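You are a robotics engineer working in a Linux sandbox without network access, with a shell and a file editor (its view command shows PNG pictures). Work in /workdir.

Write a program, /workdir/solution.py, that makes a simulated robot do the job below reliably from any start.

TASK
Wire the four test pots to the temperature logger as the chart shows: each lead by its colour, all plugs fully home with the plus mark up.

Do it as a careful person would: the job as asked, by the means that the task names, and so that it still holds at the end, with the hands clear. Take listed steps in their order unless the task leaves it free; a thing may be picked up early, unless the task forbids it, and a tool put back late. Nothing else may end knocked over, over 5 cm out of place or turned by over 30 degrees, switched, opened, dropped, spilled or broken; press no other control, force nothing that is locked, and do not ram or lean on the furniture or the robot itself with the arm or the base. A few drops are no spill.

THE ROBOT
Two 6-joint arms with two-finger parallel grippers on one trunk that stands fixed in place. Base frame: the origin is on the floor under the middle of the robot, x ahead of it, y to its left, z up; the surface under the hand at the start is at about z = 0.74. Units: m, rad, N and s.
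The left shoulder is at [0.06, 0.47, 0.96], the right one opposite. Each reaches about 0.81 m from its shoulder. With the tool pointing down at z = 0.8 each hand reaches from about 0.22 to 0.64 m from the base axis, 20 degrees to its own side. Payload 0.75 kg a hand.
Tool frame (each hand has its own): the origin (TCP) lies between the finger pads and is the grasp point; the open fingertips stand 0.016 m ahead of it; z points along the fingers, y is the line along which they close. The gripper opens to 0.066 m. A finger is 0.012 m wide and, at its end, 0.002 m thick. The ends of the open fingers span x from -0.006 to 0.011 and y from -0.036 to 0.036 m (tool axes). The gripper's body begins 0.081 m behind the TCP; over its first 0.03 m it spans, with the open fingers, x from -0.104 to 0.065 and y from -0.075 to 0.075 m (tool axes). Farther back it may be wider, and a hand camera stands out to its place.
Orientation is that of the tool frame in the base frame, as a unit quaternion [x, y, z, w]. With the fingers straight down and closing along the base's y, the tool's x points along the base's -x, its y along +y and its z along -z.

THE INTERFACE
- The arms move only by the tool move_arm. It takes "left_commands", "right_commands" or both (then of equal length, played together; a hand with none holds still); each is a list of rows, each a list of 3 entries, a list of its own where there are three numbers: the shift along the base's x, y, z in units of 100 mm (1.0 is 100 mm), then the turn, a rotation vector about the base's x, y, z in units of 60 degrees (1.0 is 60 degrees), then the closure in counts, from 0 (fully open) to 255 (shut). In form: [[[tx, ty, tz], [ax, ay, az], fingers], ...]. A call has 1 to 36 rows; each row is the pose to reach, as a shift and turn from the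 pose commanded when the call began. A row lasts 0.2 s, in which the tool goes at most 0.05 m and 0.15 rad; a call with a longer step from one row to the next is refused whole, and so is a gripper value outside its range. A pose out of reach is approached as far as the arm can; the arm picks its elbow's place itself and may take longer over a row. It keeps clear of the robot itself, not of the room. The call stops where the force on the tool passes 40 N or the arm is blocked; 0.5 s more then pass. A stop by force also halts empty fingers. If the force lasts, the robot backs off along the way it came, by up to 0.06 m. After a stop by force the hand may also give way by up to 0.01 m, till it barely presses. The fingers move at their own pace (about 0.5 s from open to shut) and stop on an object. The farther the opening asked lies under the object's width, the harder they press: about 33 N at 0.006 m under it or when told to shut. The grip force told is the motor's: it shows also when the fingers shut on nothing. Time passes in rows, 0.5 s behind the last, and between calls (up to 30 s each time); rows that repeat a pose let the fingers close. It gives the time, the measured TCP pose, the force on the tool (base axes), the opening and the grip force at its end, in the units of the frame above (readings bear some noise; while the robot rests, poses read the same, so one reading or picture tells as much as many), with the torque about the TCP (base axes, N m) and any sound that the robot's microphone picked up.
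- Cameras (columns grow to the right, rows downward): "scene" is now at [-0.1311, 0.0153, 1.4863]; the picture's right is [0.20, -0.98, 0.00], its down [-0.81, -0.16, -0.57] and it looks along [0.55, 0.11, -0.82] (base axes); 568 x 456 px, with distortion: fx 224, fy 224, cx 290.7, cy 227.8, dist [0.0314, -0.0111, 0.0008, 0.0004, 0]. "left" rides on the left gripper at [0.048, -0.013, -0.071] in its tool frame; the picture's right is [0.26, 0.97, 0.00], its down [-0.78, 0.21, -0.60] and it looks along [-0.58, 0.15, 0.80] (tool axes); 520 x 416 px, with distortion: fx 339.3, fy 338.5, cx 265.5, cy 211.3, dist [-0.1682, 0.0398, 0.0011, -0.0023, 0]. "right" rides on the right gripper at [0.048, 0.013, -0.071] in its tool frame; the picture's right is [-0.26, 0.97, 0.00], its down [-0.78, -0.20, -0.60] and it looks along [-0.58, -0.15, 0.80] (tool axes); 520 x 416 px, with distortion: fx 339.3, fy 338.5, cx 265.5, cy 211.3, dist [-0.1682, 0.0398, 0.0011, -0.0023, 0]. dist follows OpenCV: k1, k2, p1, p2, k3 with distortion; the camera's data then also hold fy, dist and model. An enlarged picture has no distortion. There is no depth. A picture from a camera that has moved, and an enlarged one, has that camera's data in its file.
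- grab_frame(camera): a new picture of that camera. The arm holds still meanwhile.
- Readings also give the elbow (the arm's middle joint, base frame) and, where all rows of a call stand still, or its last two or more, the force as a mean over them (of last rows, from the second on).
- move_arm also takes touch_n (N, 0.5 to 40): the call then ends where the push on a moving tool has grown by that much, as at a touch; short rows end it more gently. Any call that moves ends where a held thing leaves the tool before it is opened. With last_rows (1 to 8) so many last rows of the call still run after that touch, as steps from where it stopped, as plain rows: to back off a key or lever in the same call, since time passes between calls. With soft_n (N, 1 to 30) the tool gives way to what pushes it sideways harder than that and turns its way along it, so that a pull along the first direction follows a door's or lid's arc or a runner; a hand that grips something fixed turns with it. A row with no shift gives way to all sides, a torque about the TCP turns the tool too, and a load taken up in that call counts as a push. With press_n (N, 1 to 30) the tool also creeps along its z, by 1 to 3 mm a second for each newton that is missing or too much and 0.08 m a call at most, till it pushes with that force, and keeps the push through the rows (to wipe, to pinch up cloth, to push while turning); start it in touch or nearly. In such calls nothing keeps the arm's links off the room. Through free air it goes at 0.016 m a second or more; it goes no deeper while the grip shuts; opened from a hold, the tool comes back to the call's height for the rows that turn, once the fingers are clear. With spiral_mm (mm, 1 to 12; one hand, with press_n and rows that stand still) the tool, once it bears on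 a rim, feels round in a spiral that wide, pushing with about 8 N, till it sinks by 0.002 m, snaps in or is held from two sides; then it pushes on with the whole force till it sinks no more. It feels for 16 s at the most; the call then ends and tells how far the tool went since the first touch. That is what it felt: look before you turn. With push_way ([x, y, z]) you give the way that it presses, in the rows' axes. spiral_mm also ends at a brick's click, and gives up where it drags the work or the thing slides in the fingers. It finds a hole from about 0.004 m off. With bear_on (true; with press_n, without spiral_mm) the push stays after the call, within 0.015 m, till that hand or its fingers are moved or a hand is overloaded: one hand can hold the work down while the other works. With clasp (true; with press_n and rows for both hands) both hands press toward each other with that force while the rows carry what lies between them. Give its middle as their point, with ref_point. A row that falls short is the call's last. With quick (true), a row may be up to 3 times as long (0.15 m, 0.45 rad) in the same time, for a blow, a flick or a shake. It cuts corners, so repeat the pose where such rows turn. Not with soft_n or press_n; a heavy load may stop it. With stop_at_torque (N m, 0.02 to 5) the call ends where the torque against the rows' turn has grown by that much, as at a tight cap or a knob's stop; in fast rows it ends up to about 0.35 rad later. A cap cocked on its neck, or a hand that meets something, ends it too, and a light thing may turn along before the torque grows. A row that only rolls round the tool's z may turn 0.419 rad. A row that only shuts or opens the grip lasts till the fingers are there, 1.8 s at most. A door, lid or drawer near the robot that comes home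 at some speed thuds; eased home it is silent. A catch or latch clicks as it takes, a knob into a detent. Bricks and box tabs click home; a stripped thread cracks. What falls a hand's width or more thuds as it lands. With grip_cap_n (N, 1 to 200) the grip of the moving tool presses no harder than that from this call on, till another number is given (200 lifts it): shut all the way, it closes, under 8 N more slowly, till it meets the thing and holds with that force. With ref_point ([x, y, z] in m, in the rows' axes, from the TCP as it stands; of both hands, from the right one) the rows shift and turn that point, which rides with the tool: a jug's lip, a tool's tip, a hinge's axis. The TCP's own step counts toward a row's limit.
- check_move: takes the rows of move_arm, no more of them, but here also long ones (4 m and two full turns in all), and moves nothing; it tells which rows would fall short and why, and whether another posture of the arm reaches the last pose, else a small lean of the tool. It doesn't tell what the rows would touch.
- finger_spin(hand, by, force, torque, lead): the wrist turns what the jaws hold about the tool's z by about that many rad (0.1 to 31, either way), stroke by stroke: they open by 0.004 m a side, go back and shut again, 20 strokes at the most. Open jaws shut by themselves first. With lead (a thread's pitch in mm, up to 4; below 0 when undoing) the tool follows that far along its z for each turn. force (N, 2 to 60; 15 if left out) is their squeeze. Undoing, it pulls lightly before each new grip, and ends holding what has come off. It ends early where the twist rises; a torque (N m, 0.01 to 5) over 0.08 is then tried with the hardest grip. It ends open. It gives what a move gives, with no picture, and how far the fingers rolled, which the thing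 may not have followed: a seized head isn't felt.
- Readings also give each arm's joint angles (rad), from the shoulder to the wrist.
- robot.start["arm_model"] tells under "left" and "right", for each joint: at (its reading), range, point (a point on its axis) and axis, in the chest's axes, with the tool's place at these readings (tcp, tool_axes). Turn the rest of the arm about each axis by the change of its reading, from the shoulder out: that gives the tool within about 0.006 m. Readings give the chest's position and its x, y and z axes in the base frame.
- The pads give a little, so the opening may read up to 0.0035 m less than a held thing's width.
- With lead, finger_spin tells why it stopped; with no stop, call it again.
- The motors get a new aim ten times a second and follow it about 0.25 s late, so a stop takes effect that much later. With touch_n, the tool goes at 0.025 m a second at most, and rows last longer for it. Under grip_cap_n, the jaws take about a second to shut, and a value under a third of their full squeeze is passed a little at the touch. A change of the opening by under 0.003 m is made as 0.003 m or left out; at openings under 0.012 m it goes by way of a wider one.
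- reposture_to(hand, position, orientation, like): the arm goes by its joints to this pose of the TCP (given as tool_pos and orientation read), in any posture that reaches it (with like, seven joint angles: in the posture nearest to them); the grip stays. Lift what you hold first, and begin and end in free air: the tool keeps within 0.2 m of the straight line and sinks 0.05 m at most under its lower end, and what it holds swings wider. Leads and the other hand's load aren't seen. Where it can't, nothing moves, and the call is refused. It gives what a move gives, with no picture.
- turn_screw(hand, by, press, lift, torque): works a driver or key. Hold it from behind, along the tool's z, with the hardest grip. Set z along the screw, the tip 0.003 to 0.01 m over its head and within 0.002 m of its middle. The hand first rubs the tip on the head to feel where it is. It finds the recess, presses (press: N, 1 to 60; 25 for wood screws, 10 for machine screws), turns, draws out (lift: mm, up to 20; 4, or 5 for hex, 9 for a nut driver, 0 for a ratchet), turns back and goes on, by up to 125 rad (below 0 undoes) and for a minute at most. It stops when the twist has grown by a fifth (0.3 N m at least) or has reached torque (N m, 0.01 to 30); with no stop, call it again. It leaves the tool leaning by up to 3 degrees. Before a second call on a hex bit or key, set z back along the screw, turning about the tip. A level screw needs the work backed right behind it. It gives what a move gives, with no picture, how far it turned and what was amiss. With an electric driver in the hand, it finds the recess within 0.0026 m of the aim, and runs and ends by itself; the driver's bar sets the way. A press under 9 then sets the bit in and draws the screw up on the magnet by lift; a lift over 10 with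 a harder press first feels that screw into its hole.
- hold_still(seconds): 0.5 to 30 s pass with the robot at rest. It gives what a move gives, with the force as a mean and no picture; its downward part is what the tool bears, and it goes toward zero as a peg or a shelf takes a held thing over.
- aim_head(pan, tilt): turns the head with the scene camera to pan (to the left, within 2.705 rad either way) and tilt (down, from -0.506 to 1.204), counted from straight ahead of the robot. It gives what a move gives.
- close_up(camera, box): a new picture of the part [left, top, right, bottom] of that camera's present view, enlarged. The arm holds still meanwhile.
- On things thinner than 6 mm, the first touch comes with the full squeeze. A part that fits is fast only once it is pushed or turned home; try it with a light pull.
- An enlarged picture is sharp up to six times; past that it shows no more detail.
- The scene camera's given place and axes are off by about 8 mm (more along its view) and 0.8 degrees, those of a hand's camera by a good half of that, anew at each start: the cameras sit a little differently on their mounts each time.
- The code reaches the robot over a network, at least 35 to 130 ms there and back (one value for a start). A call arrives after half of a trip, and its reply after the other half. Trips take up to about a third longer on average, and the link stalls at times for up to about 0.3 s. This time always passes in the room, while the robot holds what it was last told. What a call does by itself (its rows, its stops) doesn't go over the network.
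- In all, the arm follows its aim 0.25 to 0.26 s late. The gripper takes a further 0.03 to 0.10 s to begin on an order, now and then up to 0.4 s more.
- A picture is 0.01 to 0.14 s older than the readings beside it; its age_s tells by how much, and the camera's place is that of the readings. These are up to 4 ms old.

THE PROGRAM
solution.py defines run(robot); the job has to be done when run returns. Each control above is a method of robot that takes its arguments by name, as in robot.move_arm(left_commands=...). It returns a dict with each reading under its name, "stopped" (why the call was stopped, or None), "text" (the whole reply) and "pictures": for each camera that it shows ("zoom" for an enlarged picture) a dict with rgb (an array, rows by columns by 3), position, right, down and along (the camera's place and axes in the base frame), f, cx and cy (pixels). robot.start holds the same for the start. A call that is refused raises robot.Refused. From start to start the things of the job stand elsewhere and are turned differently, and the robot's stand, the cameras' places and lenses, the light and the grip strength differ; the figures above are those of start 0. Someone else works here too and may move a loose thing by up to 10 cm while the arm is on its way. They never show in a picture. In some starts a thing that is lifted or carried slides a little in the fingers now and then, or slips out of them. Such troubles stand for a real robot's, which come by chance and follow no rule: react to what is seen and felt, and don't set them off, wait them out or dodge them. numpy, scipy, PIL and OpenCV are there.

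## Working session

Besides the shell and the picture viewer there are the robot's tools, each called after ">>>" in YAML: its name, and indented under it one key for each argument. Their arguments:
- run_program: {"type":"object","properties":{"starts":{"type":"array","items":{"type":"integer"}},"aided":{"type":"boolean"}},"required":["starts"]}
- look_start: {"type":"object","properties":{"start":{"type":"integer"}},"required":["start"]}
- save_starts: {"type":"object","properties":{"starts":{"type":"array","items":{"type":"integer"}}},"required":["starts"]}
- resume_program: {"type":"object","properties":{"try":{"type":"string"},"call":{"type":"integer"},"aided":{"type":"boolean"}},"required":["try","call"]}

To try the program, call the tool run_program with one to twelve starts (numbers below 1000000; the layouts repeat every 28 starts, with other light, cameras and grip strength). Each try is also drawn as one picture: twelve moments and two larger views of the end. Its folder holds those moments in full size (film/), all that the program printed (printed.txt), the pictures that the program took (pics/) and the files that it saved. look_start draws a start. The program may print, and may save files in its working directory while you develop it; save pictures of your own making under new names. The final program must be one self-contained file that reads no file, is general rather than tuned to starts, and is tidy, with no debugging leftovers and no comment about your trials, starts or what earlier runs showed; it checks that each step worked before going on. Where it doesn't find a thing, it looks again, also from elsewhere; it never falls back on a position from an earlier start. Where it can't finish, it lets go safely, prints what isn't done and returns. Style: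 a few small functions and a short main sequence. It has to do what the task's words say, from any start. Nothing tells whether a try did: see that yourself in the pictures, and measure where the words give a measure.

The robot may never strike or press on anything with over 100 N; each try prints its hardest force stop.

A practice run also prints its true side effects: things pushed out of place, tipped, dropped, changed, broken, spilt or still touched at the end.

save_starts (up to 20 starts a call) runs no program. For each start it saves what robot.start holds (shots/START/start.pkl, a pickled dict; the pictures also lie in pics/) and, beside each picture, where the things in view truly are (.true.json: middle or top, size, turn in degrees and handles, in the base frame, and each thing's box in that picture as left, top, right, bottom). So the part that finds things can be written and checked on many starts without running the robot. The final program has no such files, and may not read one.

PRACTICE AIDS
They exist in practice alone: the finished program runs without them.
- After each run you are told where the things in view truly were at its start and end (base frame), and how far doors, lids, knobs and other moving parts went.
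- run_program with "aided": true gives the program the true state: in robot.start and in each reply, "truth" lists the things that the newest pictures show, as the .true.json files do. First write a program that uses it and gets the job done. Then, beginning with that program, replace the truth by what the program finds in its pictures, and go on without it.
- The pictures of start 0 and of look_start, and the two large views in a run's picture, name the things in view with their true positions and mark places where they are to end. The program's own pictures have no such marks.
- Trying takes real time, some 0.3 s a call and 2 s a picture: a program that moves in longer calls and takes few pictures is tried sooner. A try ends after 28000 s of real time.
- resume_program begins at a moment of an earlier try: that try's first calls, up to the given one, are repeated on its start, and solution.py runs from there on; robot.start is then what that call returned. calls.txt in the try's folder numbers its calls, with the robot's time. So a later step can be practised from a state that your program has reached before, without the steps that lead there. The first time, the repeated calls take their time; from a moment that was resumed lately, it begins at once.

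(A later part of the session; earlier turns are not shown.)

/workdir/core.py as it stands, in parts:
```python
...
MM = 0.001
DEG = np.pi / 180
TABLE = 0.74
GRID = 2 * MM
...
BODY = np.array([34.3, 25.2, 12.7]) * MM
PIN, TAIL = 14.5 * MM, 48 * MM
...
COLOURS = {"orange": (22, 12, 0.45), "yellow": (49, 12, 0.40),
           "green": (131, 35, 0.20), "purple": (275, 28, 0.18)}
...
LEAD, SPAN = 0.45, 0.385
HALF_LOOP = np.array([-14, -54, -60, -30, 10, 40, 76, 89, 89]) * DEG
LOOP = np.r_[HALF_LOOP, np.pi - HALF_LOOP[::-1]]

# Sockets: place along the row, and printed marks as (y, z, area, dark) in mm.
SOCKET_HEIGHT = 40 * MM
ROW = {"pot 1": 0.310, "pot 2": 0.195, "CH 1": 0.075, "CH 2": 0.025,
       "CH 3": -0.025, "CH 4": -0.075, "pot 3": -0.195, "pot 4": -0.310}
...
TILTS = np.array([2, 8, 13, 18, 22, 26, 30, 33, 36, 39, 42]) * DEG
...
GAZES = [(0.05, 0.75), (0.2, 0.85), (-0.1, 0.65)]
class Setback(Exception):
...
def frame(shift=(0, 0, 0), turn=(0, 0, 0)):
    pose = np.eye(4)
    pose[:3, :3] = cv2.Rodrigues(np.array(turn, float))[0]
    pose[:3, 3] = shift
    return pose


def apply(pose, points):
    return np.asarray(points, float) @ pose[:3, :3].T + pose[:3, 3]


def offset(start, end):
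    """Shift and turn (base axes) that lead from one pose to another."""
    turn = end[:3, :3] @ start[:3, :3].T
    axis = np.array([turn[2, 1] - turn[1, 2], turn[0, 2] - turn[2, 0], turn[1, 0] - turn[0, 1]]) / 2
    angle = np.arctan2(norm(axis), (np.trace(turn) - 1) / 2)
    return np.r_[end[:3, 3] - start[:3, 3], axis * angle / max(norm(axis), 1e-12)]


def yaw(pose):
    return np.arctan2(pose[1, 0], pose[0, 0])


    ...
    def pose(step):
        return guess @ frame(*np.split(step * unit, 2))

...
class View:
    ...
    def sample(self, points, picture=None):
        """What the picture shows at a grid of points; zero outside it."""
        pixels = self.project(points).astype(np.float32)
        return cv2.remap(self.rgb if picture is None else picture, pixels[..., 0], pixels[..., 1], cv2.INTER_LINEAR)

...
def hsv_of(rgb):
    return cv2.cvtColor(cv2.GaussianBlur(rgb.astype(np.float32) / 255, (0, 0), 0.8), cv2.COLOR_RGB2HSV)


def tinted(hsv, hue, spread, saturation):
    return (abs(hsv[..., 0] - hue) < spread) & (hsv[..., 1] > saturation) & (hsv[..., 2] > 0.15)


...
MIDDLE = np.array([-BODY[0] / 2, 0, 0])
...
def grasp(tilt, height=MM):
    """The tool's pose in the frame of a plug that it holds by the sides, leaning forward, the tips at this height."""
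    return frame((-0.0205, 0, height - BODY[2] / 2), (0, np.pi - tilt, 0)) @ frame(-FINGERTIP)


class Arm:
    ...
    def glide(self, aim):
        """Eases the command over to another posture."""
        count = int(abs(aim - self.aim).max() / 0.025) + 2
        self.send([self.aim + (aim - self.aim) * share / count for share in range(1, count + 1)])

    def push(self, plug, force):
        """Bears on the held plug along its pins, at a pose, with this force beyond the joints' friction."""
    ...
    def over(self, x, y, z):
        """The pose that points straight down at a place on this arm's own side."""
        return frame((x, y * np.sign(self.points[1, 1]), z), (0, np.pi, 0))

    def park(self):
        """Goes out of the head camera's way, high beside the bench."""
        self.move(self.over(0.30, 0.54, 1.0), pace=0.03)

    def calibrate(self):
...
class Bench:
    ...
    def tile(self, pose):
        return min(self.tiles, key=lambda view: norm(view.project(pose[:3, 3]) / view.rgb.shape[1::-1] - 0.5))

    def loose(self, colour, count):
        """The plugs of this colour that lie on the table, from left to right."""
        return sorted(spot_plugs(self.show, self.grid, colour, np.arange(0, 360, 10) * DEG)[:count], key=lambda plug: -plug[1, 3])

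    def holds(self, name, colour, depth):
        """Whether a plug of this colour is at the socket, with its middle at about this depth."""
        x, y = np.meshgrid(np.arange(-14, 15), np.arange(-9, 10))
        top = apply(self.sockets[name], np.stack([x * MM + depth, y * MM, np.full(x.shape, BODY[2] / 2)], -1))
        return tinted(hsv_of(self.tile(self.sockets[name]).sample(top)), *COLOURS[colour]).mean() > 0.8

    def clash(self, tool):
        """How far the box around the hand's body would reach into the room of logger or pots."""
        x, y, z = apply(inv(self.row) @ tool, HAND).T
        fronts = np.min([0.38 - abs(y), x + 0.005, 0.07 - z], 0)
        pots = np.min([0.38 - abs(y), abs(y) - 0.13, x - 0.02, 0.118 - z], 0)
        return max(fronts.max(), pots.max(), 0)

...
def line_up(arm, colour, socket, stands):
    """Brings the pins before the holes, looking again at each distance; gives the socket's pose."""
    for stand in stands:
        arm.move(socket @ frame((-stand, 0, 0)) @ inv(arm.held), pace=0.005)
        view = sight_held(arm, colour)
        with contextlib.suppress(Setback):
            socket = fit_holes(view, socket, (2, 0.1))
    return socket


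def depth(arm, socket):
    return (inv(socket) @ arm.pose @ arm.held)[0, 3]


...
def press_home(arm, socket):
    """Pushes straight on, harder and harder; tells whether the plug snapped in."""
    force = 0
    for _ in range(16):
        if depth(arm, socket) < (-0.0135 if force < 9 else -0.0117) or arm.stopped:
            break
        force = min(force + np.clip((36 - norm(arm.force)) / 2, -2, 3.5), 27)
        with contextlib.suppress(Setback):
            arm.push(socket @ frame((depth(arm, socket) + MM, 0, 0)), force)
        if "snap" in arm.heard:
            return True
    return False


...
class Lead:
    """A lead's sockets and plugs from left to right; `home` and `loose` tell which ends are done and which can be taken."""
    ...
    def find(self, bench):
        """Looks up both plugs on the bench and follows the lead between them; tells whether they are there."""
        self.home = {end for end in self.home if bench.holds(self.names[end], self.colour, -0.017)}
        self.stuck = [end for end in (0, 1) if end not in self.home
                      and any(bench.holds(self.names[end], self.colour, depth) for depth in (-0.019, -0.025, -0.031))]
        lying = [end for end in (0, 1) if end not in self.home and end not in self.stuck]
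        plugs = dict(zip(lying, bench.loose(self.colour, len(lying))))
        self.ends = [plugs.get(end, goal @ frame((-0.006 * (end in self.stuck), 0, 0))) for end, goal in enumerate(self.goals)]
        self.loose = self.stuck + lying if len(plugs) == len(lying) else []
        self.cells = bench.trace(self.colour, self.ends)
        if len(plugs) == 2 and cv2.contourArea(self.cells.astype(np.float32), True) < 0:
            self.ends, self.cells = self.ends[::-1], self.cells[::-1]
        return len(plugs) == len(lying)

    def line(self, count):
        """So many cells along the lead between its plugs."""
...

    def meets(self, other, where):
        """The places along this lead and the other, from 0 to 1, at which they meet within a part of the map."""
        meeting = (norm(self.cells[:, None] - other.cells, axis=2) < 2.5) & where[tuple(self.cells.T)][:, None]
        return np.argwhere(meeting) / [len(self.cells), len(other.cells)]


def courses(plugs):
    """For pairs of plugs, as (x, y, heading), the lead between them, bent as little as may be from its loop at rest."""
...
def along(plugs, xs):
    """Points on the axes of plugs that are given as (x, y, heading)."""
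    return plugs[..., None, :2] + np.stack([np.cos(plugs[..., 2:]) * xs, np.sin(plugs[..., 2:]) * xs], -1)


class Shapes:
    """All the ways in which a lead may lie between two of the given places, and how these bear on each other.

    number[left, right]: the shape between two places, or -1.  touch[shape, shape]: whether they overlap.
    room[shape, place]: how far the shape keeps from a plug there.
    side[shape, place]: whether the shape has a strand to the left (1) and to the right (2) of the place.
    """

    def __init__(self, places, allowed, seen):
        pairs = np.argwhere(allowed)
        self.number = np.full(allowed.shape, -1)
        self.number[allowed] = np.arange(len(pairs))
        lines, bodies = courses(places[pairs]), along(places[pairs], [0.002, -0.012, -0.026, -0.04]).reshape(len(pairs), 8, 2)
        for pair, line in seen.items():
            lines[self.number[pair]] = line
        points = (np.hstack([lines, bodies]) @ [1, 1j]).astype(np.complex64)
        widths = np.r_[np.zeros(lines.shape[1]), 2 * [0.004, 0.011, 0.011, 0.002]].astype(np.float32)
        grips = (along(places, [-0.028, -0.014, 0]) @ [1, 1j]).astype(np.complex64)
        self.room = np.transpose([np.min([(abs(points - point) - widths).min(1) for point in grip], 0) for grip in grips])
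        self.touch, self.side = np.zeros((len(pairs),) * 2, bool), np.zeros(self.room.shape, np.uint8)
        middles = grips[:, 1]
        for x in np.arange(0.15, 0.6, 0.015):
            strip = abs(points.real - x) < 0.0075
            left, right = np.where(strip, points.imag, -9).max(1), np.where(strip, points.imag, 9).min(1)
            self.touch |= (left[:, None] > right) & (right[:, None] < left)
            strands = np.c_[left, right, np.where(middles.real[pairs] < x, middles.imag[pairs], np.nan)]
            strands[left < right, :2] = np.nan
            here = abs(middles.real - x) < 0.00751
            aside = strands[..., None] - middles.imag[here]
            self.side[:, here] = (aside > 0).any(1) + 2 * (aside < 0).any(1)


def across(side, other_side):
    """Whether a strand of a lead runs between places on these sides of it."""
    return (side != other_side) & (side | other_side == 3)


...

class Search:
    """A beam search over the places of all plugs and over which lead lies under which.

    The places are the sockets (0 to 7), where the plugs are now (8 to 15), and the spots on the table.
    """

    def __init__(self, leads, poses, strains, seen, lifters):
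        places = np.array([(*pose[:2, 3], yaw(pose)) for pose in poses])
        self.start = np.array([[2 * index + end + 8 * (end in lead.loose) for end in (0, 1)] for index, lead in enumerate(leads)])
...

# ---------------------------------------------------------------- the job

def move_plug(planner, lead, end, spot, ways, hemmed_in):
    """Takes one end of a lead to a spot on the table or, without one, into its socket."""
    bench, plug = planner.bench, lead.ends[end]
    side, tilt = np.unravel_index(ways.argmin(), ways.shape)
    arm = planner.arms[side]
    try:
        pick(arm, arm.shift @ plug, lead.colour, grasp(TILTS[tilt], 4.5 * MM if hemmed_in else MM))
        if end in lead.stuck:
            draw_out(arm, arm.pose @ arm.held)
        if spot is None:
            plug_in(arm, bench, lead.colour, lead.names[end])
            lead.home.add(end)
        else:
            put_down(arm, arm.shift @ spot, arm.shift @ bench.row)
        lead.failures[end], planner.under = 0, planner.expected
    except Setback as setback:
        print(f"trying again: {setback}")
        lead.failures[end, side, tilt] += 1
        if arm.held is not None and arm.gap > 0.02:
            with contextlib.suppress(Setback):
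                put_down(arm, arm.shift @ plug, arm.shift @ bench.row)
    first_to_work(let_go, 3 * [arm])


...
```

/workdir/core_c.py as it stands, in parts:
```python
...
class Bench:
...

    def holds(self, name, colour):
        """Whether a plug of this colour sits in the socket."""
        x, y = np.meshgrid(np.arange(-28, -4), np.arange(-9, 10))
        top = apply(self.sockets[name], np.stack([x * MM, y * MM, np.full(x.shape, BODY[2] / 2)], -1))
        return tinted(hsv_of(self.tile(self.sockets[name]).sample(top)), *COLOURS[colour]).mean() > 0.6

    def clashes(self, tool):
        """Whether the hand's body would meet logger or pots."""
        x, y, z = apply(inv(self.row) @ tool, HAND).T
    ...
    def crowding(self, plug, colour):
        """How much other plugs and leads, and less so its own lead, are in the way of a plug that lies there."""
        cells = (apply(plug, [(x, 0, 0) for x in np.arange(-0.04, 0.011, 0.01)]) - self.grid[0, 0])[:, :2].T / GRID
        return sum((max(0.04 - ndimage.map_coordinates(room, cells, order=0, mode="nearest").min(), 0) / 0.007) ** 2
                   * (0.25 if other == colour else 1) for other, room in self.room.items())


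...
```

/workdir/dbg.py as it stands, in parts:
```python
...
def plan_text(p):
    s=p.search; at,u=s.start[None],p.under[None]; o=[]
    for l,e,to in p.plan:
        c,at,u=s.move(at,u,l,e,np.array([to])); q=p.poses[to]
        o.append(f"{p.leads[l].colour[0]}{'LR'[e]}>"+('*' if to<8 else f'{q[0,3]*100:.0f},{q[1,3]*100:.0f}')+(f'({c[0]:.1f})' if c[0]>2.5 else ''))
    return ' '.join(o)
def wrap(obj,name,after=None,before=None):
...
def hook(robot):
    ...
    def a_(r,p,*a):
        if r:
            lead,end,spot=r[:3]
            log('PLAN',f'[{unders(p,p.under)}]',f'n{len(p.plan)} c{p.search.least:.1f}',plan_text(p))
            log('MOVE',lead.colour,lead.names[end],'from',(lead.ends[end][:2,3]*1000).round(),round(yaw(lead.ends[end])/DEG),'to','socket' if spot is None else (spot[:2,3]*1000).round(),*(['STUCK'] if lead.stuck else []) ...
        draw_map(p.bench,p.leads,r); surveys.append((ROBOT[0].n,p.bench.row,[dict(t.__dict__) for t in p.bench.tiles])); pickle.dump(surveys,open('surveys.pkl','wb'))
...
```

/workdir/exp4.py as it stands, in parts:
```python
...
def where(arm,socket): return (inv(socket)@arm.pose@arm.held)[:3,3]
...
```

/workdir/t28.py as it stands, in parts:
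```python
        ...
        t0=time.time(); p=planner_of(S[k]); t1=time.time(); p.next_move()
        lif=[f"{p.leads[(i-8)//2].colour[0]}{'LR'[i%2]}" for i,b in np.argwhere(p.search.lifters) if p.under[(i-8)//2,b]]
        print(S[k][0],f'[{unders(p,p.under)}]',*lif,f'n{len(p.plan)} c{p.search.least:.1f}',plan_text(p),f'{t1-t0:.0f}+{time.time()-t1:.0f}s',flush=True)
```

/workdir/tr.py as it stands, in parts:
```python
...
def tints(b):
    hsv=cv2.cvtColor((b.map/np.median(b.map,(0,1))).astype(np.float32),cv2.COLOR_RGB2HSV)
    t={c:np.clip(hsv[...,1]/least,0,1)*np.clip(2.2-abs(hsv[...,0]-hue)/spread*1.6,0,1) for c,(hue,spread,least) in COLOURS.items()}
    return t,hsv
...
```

```bash
cd /workdir; python3 - <<'EOF'
s=open('core.py').read()
def rep(a,b,n=1):
    global s
    assert s.count(a)>=1,a
    s=s.replace(a,b)
rep('''LOOP = np.r_[HALF_LOOP, np.pi - HALF_LOOP[::-1]]
''','''LOOP = np.r_[HALF_LOOP, np.pi - HALF_LOOP[::-1]]

# A loose plug is turned outward by its lead: from these spans on, to these headings.
TURNING_SPANS, TURNS = [0.21, 0.27, 0.32], np.array([35, 55, 75, -75, -55, -35]) * DEG
''')
rep('''        count = int(abs(aim - self.aim).max() / 0.025) + 2''','''        count = int(abs(aim - self.aim).max() / 0.05) + 2''')
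rep('''        self.move(self.over(0.30, 0.54, 1.0), pace=0.03)
''','''        goal = self.over(0.30, 0.54, 1.0)
        for _ in range(3):
            if norm(offset(self.pose, goal)[:3]) > 0.04:
                self.move(goal, pace=0.03)
''')
a=s.index("    def holds(self, name"); b=s.index("    def clash(self")
s=s[:a]+'''    def holds(self, name, colour):
        """Whether a plug of this colour is at the socket."""
        x, y = np.mgrid[-55:12, -26:27]
        top = apply(self.sockets[name], np.stack([x * MM, y * MM, np.full(x.shape, BODY[2] / 2)], -1))
        tint = tinted(hsv_of(self.tile(self.sockets[name]).sample(top)), *COLOURS[colour])
        return ndimage.uniform_filter(tint.astype(float), (28, 18), mode="constant").max() > 0.7

'''+s[b:]
a=s.index("    force = 0\n    for _ in range(16):"); b=s.index("        with contextlib.suppress(Setback):\n            arm.push(socket")
s=s[:a]+'''    for force in np.arange(3.5, 32, 3.5):
        if depth(arm, socket) < (-0.0135 if force < 12 else -0.0117):
            break
'''+s[b:]
a=s.index("        self.home = {end for end in self.home if bench.holds"); b=s.index("        self.cells = bench.trace")
s=s[:a]+'''        held = [end for end in (0, 1) if bench.holds(self.names[end], self.colour)]
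        self.home &= set(held)
        plugs = bench.loose(self.colour, 2 - len(self.home))
        self.stuck = [end for end in held if end not in self.home][:2 - len(self.home) - len(plugs)]
        lying = [end for end in (0, 1) if end not in self.home and end not in self.stuck]
        plugs = dict(zip(lying, plugs))
        self.ends = [plugs.get(end, goal @ frame((-0.006 * (end in self.stuck), 0, 0))) for end, goal in enumerate(self.goals)]
        self.loose = self.stuck + lying if len(plugs) == len(lying) else []
'''+s[b:]
a=s.index("class Shapes:"); b=s.index("def across(")
s=s[:a]+'''class Shapes:
    """The ways in which a lead may lie between two of some places, and how these bear on each other.

    touch[shape, shape]: whether they overlap.  room[shape, place]: how far the shape keeps from a plug there.
    side[shape, place]: whether the shape has a strand to the left (1) and to the right (2) of the place.
    """

    def __init__(self, plugs, lines, places):
        bodies = along(plugs, [0.002, -0.012, -0.026, -0.04]).reshape(len(plugs), 8, 2)
        points = (np.hstack([lines, bodies]) @ [1, 1j]).astype(np.complex64)
        widths = np.r_[np.zeros(lines.shape[1]), 2 * [0.004, 0.011, 0.011, 0.002]].astype(np.float32)
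        grips = (along(places, [-0.028, -0.014, 0]) @ [1, 1j]).astype(np.complex64)
        self.room = np.transpose([np.min([(abs(points - point) - widths).min(1) for point in grip], 0) for grip in grips])
        self.touch, self.side = np.zeros((len(plugs),) * 2, bool), np.zeros(self.room.shape, np.uint8)
        ends, middles = along(plugs, [-0.014])[:, :, 0], grips[:, 1]
        for x in np.arange(0.15, 0.6, 0.015):
            strip = np.where(abs(points.real - x) < 0.0075, points.imag, np.nan)
            left, right = np.fmax.reduce(strip, 1), np.fmin.reduce(strip, 1)
            self.touch |= (left[:, None] > right) & (right[:, None] < left)
            here = abs(middles.real - x) < 0.0076
            aside = np.c_[left, right, np.where(ends[..., 0] < x, ends[..., 1], np.nan)][..., None] - middles.imag[here]
            self.side[:, here] = (aside > 0).any(1) + 2 * (aside < 0).any(1)


'''+s[b:]
a=s.index("class Search:"); b=s.index("# ---------------------------------------------------------------- the job")
s=s[:a]+'''class Model:
    """Foresees what moves cost. A state tells at which places each lead's plugs are, and which lead lies under which.

    The places are the sockets (0 to 7), where the plugs are now (8 to 15), and the spots on the table.
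    `strains` tells for each place how awkward it is to hold a plug there, as it is and at each of the TURNS.
    """

    def __init__(self, leads, poses, strains, lifters):
        places = np.array([(*pose[:2, 3], yaw(pose)) for pose in poses])
        self.start = np.array([[2 * index + end + 8 * (end in lead.loose) for end in (0, 1)] for index, lead in enumerate(leads)])
        self.lifters, self.loose = lifters, np.arange(len(places)) >= 8
        self.kinds = np.r_[[0] * 8, [1] * 8, 2 + (places[16:, 1] + 0.45) // 0.08 * 2 + (places[16:, 0] > 0.335)].astype(int)
        self.apart, leftward = norm(places[:, None, :2] - places[:, :2], axis=2), places[:, None, 1] - places[:, 1]
        allowed = (self.apart > 0.055) & (self.apart < SPAN) & (leftward > 0.025)
        allowed[1:16:2] = allowed[:, 0:16:2] = False
        allowed[tuple(self.start.T)] = allowed[range(0, 8, 2), range(1, 8, 2)] = True
        self.stretch = np.where(allowed, (np.maximum(self.apart - 0.22, 0) / 0.13) ** 2 * (self.loose[:, None] | self.loose), np.inf)
        turned = np.digitize(self.apart, TURNING_SPANS) * np.where(leftward > 0, 1, -1) * self.loose[:, None]
        turned[self.start, self.start[:, ::-1]] = 0
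        self.lay_out(leads, places, allowed, np.where(turned, np.r_[0, TURNS][turned], places[:, 2:]))
        strain = (strains[:, :, None] + strains[:, 0]).min((3, 4))[np.arange(len(places))[:, None], turned]
        self.effort = np.where(strain < 25, 1 + strain / 8 + self.apart[:, None] / 2, np.inf)
        self.effort[:8] = self.effort[..., 8:16] = np.inf
        self.ahead = np.array([self.costs_ahead(index) for index in range(len(leads))])

    def lay_out(self, leads, places, allowed, headings):
        """Works out a lead's shape for each allowed pair of places; those that are seen on the table are taken as they are."""
        pairs = np.argwhere(allowed)
        self.shape = np.cumsum(allowed).reshape(allowed.shape) - 1
        plugs = np.dstack([places[pairs, :2], headings[pairs, pairs[:, ::-1]]])
        lines = courses(plugs)
        for lead, pair in zip(leads, self.start):
            if lead.line is not None:
                lines[self.shape[tuple(pair)]] = lead.line
        self.shapes = Shapes(plugs, lines, places)
        self.crowding = (np.maximum(0.045 - self.shapes.room, 0) / 0.016) ** 2 * self.loose

    def costs_ahead(self, index):
        """For each pair of places, what it would cost to wire a lead from there if it were alone."""
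        costs = np.full(self.apart.shape, np.inf)
        costs[2 * index, 2 * index + 1] = 0
        for _ in range(8):
            onward = costs + self.stretch
            costs = np.min([costs, (self.effort + onward.T).min(2), (self.effort + onward).min(2).T], 0)
        if np.isinf(costs[tuple(self.start[index])]):
            costs[:], costs[tuple(self.start[index])] = np.inf, 0
        return costs

    def options(self, at, lead, end):
        """The states and places for which taking a lead's end there is no great detour."""
        onward = np.swapaxes(self.ahead[lead] + self.stretch, 1, end)[at[:, lead, 1 - end]]
        now = self.ahead[lead, at[:, lead, 0], at[:, lead, 1], None]
        return np.nonzero(self.effort[at[:, lead, end], at[:, lead, 1 - end]] + onward < now + 4)

    def move(self, at, under, lead, end, to):
        """For many states at once: the cost of taking a lead's end to a place, and the states that follow."""
        was, partner, before, side = at[:, lead, end], at[:, lead, 1 - end], self.shape[at[..., 0], at[..., 1]], self.shapes.side
        at, under = at.copy(), under.copy()
        at[:, lead, end] = to
        pair = tuple(at[:, lead].T)
        shape, cost = self.shape[pair], self.effort[was, partner, to] + self.stretch[pair]
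        for other in (other for other in range(4) if other != lead):
            theirs, plugs = before[:, other], at[:, other].T
            below, above, touch = under[:, lead, other], under[:, other, lead], self.shapes.touch[shape, theirs]
            passes = across(side[theirs, was], side[theirs, to])
            sweeps = (across(side[before[:, lead], plugs], side[shape, plugs]) & self.loose[plugs]).any(0)
            unhooks = below & above & self.lifters[was, other] & ((side[theirs, was] == 3) != (side[theirs, to] == 3))
            hooks = below & (passes | sweeps) & ~unhooks
            linked = hooks | below & above & ~unhooks
            at_stake = 0.4 + self.loose[plugs].any(0) + self.loose[partner]
            cost += self.crowding[theirs, was] + self.crowding[theirs, to] + 0.6 * self.crowding[shape, plugs].sum(0) + 0.4 * sweeps
            cost += at_stake * (6 * hooks + 4 * (linked & ~touch) + below * (0.3 + 6 * self.apart[was, to]))
            under[:, lead, other], under[:, other, lead] = below & (touch | linked | unhooks), linked | touch & ~below
        return cost, at, under


def best_of_each(groups, scores, count):
    """The indices of the `count` lowest scores in each group."""
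    order = np.lexsort((scores, groups))
    return order[np.arange(len(order)) - np.searchsorted(groups[order], groups[order]) < count]


def best_plan(model, under, used, width=400):
    """The cheapest series of moves as rows of (lead, end, place), by a beam search; `used` weighs on doing a move again."""
    at, under, cost, plans = model.start[None], under[None], np.zeros(1), np.zeros((1, 0, 3), int)
    best, least = [], np.inf
    while len(at) and plans.shape[1] < 26:
        options = []
        for lead, end in itertools.product(range(4), (0, 1)):
            states, to = model.options(at, lead, end)
            more, *after = model.move(at[states], under[states], lead, end, to)
            options.append((cost[states] + more + 2 * used[lead, end, to], *after, states, np.outer(to, (0, 0, 1)) + (lead, end, 0)))
        cost, at, under, states, moves = map(np.concatenate, zip(*options))
        ahead = model.ahead[range(4), at[..., 0], at[..., 1]]
        guess = cost + ahead.sum(1) + (under * (ahead[:, :, None] > 0) * (1.5 + 2 * (ahead[:, None] == 0))).sum((1, 2))
        kinds = model.kinds[at].reshape(-1, 8) @ 32 ** np.arange(8) + under.reshape(-1, 16) @ 2 ** np.arange(40, 56)
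        keep = np.flatnonzero(guess < least)
        keep = keep[best_of_each(kinds[keep], guess[keep], 1)]
        keep = keep[best_of_each(np.ceil(ahead[keep].sum(1) / 1.2), guess[keep], width)]
        cost, at, under, plans = cost[keep], at[keep], under[keep], np.hstack([plans[states[keep]], moves[keep, None]])
        if len(keep) and not ahead[keep[0]].any():
            best, least = plans[0], cost[0]
    return best


class Planner:
    """Chooses the moves, so that no lead is hooked round another or laid onto a loose plug."""

    def __init__(self, arms, bench):
        self.arms, self.bench = arms, bench
        self.leads = [Lead(bench, colour) for colour in bench.chart]
        widths = np.array([ROW[lead.names[0]] - ROW[lead.names[1]] for lead in self.leads])
        self.under = widths[:, None] < widths - 0.05
        self.spots = [frame((x, y + 0.02 * (line % 2), TABLE + BODY[2] / 2)) for y in np.arange(-0.44, 0.56, 0.04)
                      for line, x in enumerate(np.arange(bench.row[0, 3] - 0.08, 0.28, -0.045))]
        self.spot_strains = [self.strains(spot) for spot in self.spots]
        self.used = np.zeros((4, 2, 16 + len(self.spots)))

    def survey(self):
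        for gaze in GAZES:
            self.bench.survey(gaze)
            if all([lead.find(self.bench) for lead in self.leads]):
                break

    def strains(self, plug):
        """For a plug as it is and at each of the TURNS, and for each arm and tilt: how awkward it is to hold it."""
        at_socket = plug[2, 3] > TABLE + SOCKET_HEIGHT / 2
        poses = [plug] + [frame(apply(plug, MIDDLE), (0, 0, turn)) @ frame(-MIDDLE) for turn in TURNS]
        tools = [[pose @ grasp(tilt) for tilt in TILTS] for pose in poses]
        strains = [[[arm.strain(arm.shift @ tool) + self.bench.clash(tool) / MM for tool in row] for arm in self.arms] for row in tools]
        return np.where(at_socket & (abs(TILTS / DEG - 29) > 8), np.inf, strains + ((TILTS / DEG - 26) / 12) ** 2)

    def layers(self):
        """Notes which lead lies under which; gives for each place the leads from which the plug there can be unhooked."""
        bench, lifters = self.bench, np.zeros((16 + len(self.spots), 4), bool)
        for (a, lead), (b, other) in itertools.permutations(enumerate(self.leads), 2):
            lower = lead.meets(other, (bench.tints[other.colour] > 0.7) & ~bench.hidden)
            upper = other.meets(lead, (bench.tints[lead.colour] > 0.7) & ~bench.hidden)[:, ::-1]
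            self.under[a, b] = len(lower) or self.under[a, b] and len(lead.meets(other, bench.hidden))
            outer_lower, outer_upper = (abs(places - 0.5).sum(1) for places in (lower, upper))
            if len(upper) and outer_upper.max() > outer_lower.max(initial=0) - 0.03:
                lifters[8 + 2 * a + (upper[outer_upper.argmax(), 0] > 0.5), b] = True
        return lifters

    def next_move(self):
        """The first move of the best plan: a lead, its end, a spot or None for the socket, and the strains by arm and tilt."""
        poses = [pose for lead in self.leads for pose in lead.goals] + [pose for lead in self.leads for pose in lead.ends]
        strains = np.array([self.strains(pose) for pose in poses] + self.spot_strains)
        failures = np.vstack([lead.failures for lead in self.leads])
        strains[8:16, 0] += 2 * failures + 2 * failures.sum(2, keepdims=True) + failures.sum((1, 2), keepdims=True)
        poses += self.spots
        model = self.model = Model(self.leads, poses, strains, self.layers())
        self.poses, self.plan = poses, best_plan(model, self.under, self.used)
        for index, end, to in self.plan[:1]:
            was = model.start[index, end]
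            self.used[index, end, to] += to > 7
            self.expected = model.move(model.start[None], self.under[None], index, end, np.array([to]))[2][0]
            room = np.delete(model.shapes.room[model.shape[tuple(model.start.T)], was], index).min()
            return self.leads[index], end, poses[to] if to > 7 else None, strains[was, 0] + strains[to, 0], room < 0.024


'''+s[b:]
a=s.index("        return len(plugs) == len(lying)\n\n    def line("); b=s.index("    def meets(self")
s=s[:a]+'''        cells = self.cells[np.linspace(TAIL / GRID, len(self.cells) - 1 - TAIL / GRID, 2 * len(LOOP)).astype(int)]
        whole = len(self.cells) * GRID > 0.25 or bench.hidden[tuple(cells.T)].any()
        self.line = bench.grid[tuple(cells.T)][:, :2] if whole else None
        return len(plugs) == len(lying)

'''+s[b:]
rep("lead.failures[end], planner.under = 0, planner.expected","lead.failures[:], planner.under = 0, planner.expected")
open('core.py','w').write(s)
for f in ('dbg.py','t28.py'):
    s=open(f).read()
    s=s.replace("s=p.search; at,u=s.start[None],p.under[None]; o=[]","s=p.model; at,u=s.start[None],p.under[None]; o=[]; tot=0").replace("q=p.poses[to]\n","q=p.poses[to]; tot+=c[0]\n").replace("    return ' '.join(o)","    return f'c{tot:.1f} '+' '.join(o)").replace(" c{p.search.least:.1f}","").replace("p.search.lifters","p.model.lifters").replace("if c[0]>2.5","if c[0]>3")
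    open(f,'w').write(s)
EOF
(OMP_NUM_THREADS=1 python3 t28.py $(seq 0 13) > o1.txt 2>&1 & OMP_NUM_THREADS=1 python3 t28.py $(seq 14 27) > o2.txt 2>&1; wait); cat o1.txt o2.txt
```

```text
L0 [y<o] n16 c20.1 pR>36,4 pL>* gL>31,-2 pR>* oR>31,42 gR>36,-8 yR>* yL>* gL>36,20 gR>* gL>* oR>31,22 oL>31,30 oR>36,-4 oL>* oR>* 3+13s
L1 [] n15 c21.5 yR>* oR>31,26 yL>* pL>36,4 gL>45,-24 pL>* gL>31,2 gR>45,-4 gL>* gR>* oR>31,2 pR>* oL>31,10 oR>* oL>* 3+18s
L2 [g<p,p<g] gL n17 c27.5 yR>* oR>31,22 gL>36,-12(5.2) yL>* pL>36,4 pR>40,-2 pL>* pR>* gL>31,-6 gR>36,-12 gL>36,16 gR>* gL>* oR>31,2 oL>31,10 oR>* oL>* 3+18s
L3 [y<o,o<y] oR n15 c28.1 pL>* gL>31,-22 pR>* oR>40,26(4.7) yR>* oL>36,32 oR>31,2 yL>* oL>31,10 oR>* oL>* gL>36,4 gR>31,-2 gL>* gR>* 3+20s
L4 [y<p,p<y] yR n15 c27.0 yR>36,-8(5.7) pL>* gL>31,-18 pR>* oR>31,30 yR>* yL>* gL>31,-2 gR>36,-8 gL>* gR>* oR>31,2 oL>31,10 oR>* oL>* 3+19s
L5 [p<y] n16 c22.0 oR>31,22 oL>31,30 yL>* yR>* pL>* gL>40,-30 pR>* gL>31,-6 gR>36,-12 gL>36,16 gR>* gL>* oR>31,2 oL>31,10 oR>* oL>* 3+22s
L6 [o<y] n17 c22.8 yR>* oR>31,26 oL>36,36 yL>* pL>40,-2 pL>* gL>40,-30 pR>* gL>31,-6 gR>36,-12 gL>36,16 gR>* gL>* oR>31,2 oL>31,10 oR>* oL>* 3+20s
L7 [y<p,p<y] pL n16 c28.5 pL>36,-0(4.7) oR>45,16 oL>31,22 oR>31,14 yL>* yR>* pL>* gL>31,-2 gR>45,-8 gL>* gR>* pR>* oR>31,2 oL>31,10 oR>* oL>* 3+23s
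L8 [y<p] n15 c22.6 pL>*(3.1) gL>36,-12 gR>31,-18 pR>* yR>* oR>31,26 yL>* gL>31,2 gR>31,-6 gL>* gR>* oR>31,2 oL>31,10 oR>* oL>* 3+20s
L9 [y<o,o<y] yL n17 c26.8 pL>* gL>31,-22 pR>* gR>36,-28 yL>36,36(4.5) oR>45,24 oL>36,28 oR>36,4 oL>40,10 oR>* oL>* gL>31,2 gR>31,-6 yL>* yR>* gL>* gR>* 3+21s
L10 [y<p,p<y] pL n17 c31.7 pL>36,8(6.2) oR>31,22 yR>*(5.1) yL>* pL>* gL>31,-14 pR>* oL>36,32 gL>31,-2 gR>36,-8 gL>36,16 gR>* gL>* oR>31,2 oL>31,10 oR>* oL>* 3+21s
L11 [o<y,p<y] n16 c24.7 yL>31,10 oL>31,38 oR>31,30 yL>* pL>40,-2 yR>* pL>* gL>31,6 gR>40,-2 gL>* gR>* pR>* oR>31,2 oL>31,10 oR>* oL>* 3+24s
L12 [y<o,o<y] oR n15 c29.0 oR>31,14(5.8) yR>*(4.8) yL>* pL>* pR>45,-16 gL>40,-2 gR>45,-8 oL>31,22 gL>* gR>* pR>* oR>31,2 oL>31,10 oR>* oL>* 3+19s
L13 [y<o,g<p,o<y,p<g] gL oR n18 c32.2 gL>36,-12(4.6) pL>40,-2 pL>* pR>* oR>36,28(4.5) yR>* oR>31,26 gL>31,-6 yL>* oL>36,32 gR>36,-12 gL>36,16 gR>* gL>* oR>31,2 oL>31,10 oR>* oL>* 3+22s
L14 [p<y] n16 c22.1 yR>36,16 pL>* gL>36,-12 pR>* yR>* yL>* gL>31,-2 gR>36,-8 gL>* oR>31,26 oL>36,32 gR>* oR>31,2 oL>31,10 oR>* oL>* 3+17s
L15 [p<y] n17 c24.0 oR>31,30 oL>31,38 yL>* yR>* pL>* gR>31,-26 gL>31,-18 pR>* gL>31,-6 gR>36,-12 gL>36,16 gR>* gL>* oR>31,2 oL>31,10 oR>* oL>* 3+19s
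L16 [] n17 c23.3 yR>* oR>31,22 yL>* pL>40,-2 pR>45,-16 pL>* pR>* oL>36,32 gL>31,-6 gR>36,-12 gL>36,16 gR>* gL>* oR>31,2 oL>31,10 oR>* oL>* 3+18s
L17 [y<p,p<y] yR n17 c29.6 gL>36,-0 pL>* yR>40,14(4.0) pR>40,6 pR>* oR>36,36 gR>36,-8 yR>* yL>* gL>36,20 gR>* gL>* oR>31,22 oL>31,30 oR>36,-4 oL>* oR>* 3+20s
L18 [y<o,y<p,o<y] yL n15 c26.4 pR>45,-16 pL>* pR>* yL>31,30(4.2) oR>31,-2(4.1) oL>36,4 oR>* oL>* gL>31,-6 gR>31,-14 yL>* yR>* gL>36,20 gR>* gL>* 3+19s
L19 [p<y] n18 c24.0 yL>45,20 yR>31,14 pL>* pR>* yR>* oR>31,22 gR>40,-38 gL>31,-6 gR>36,-12 yL>* gL>36,16 gR>* gL>* oL>36,32 oR>31,2 oL>31,10 oR>* oL>* 3+19s
L20 [p<g] n16 c22.2 yR>* oR>31,26 gL>36,-28 yL>* pL>40,-2 pL>* pR>* gL>31,-6 gR>36,-12 gL>36,16 gR>* gL>* oR>31,2 oL>31,10 oR>* oL>* 3+18s
L21 [] n14 c21.6 yR>* oR>31,22 yL>* pL>* gL>31,2 gR>45,-4 gL>* gR>* pR>* oL>36,32 oR>31,2 oL>31,10 oR>* oL>* 3+20s
L22 [] n14 c21.2 yR>* oR>31,30 yL>* pL>* gL>40,-2 gR>45,-8 gL>* gR>* pR>* oL>36,36 oR>31,2 oL>31,10 oR>* oL>* 3+17s
L23 [y<p] n16 c22.1 pR>45,-16 pL>31,-2 yR>* oR>31,26 yL>* pL>* gL>40,-2 gR>45,-8 gL>* gR>* pR>* oL>36,32 oR>31,2 oL>31,10 oR>* oL>* 3+20s
L24 [y<p] n16 c30.1 pR>34,-6 pL>38,-0 yR>* yL>* pL>* gL>34,6 gR>38,-0 gL>29,24 gR>* pR>*(3.1) oR>29,32 oL>38,36 oR>29,-0(4.5) oL>* oR>* gL>* 3+16s
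L25 [y<p,p<y] yR n15 c27.5 gL>31,-30 yR>40,-6(4.9) pR>* yR>36,4 pL>* yR>* oR>31,-6 oL>40,6 oR>* oL>* yL>* gL>31,-2 gR>31,-10 gL>* gR>* 3+18s
L26 [g<p,p<g] pR n16 c40.0 oL>36,40 yR>* oR>31,2(3.9) yL>* oL>45,8 pR>*(7.6) oR>* oL>* gL>31,-30 pL>36,4(6.4) pL>* gL>31,-6 gR>31,-14 gL>36,20 gR>* gL>* 3+23s
L27 [y<o,p<y] n19 c31.0 oL>36,44 oR>31,38 gL>36,-4 gR>45,-8 yL>*(3.2) yR>45,20 pL>* gR>31,-10 pR>* yR>* oR>31,22 oL>36,32 gL>36,16 gR>* gL>* oR>31,2 oL>31,10 oR>* oL>* 3+21s
```

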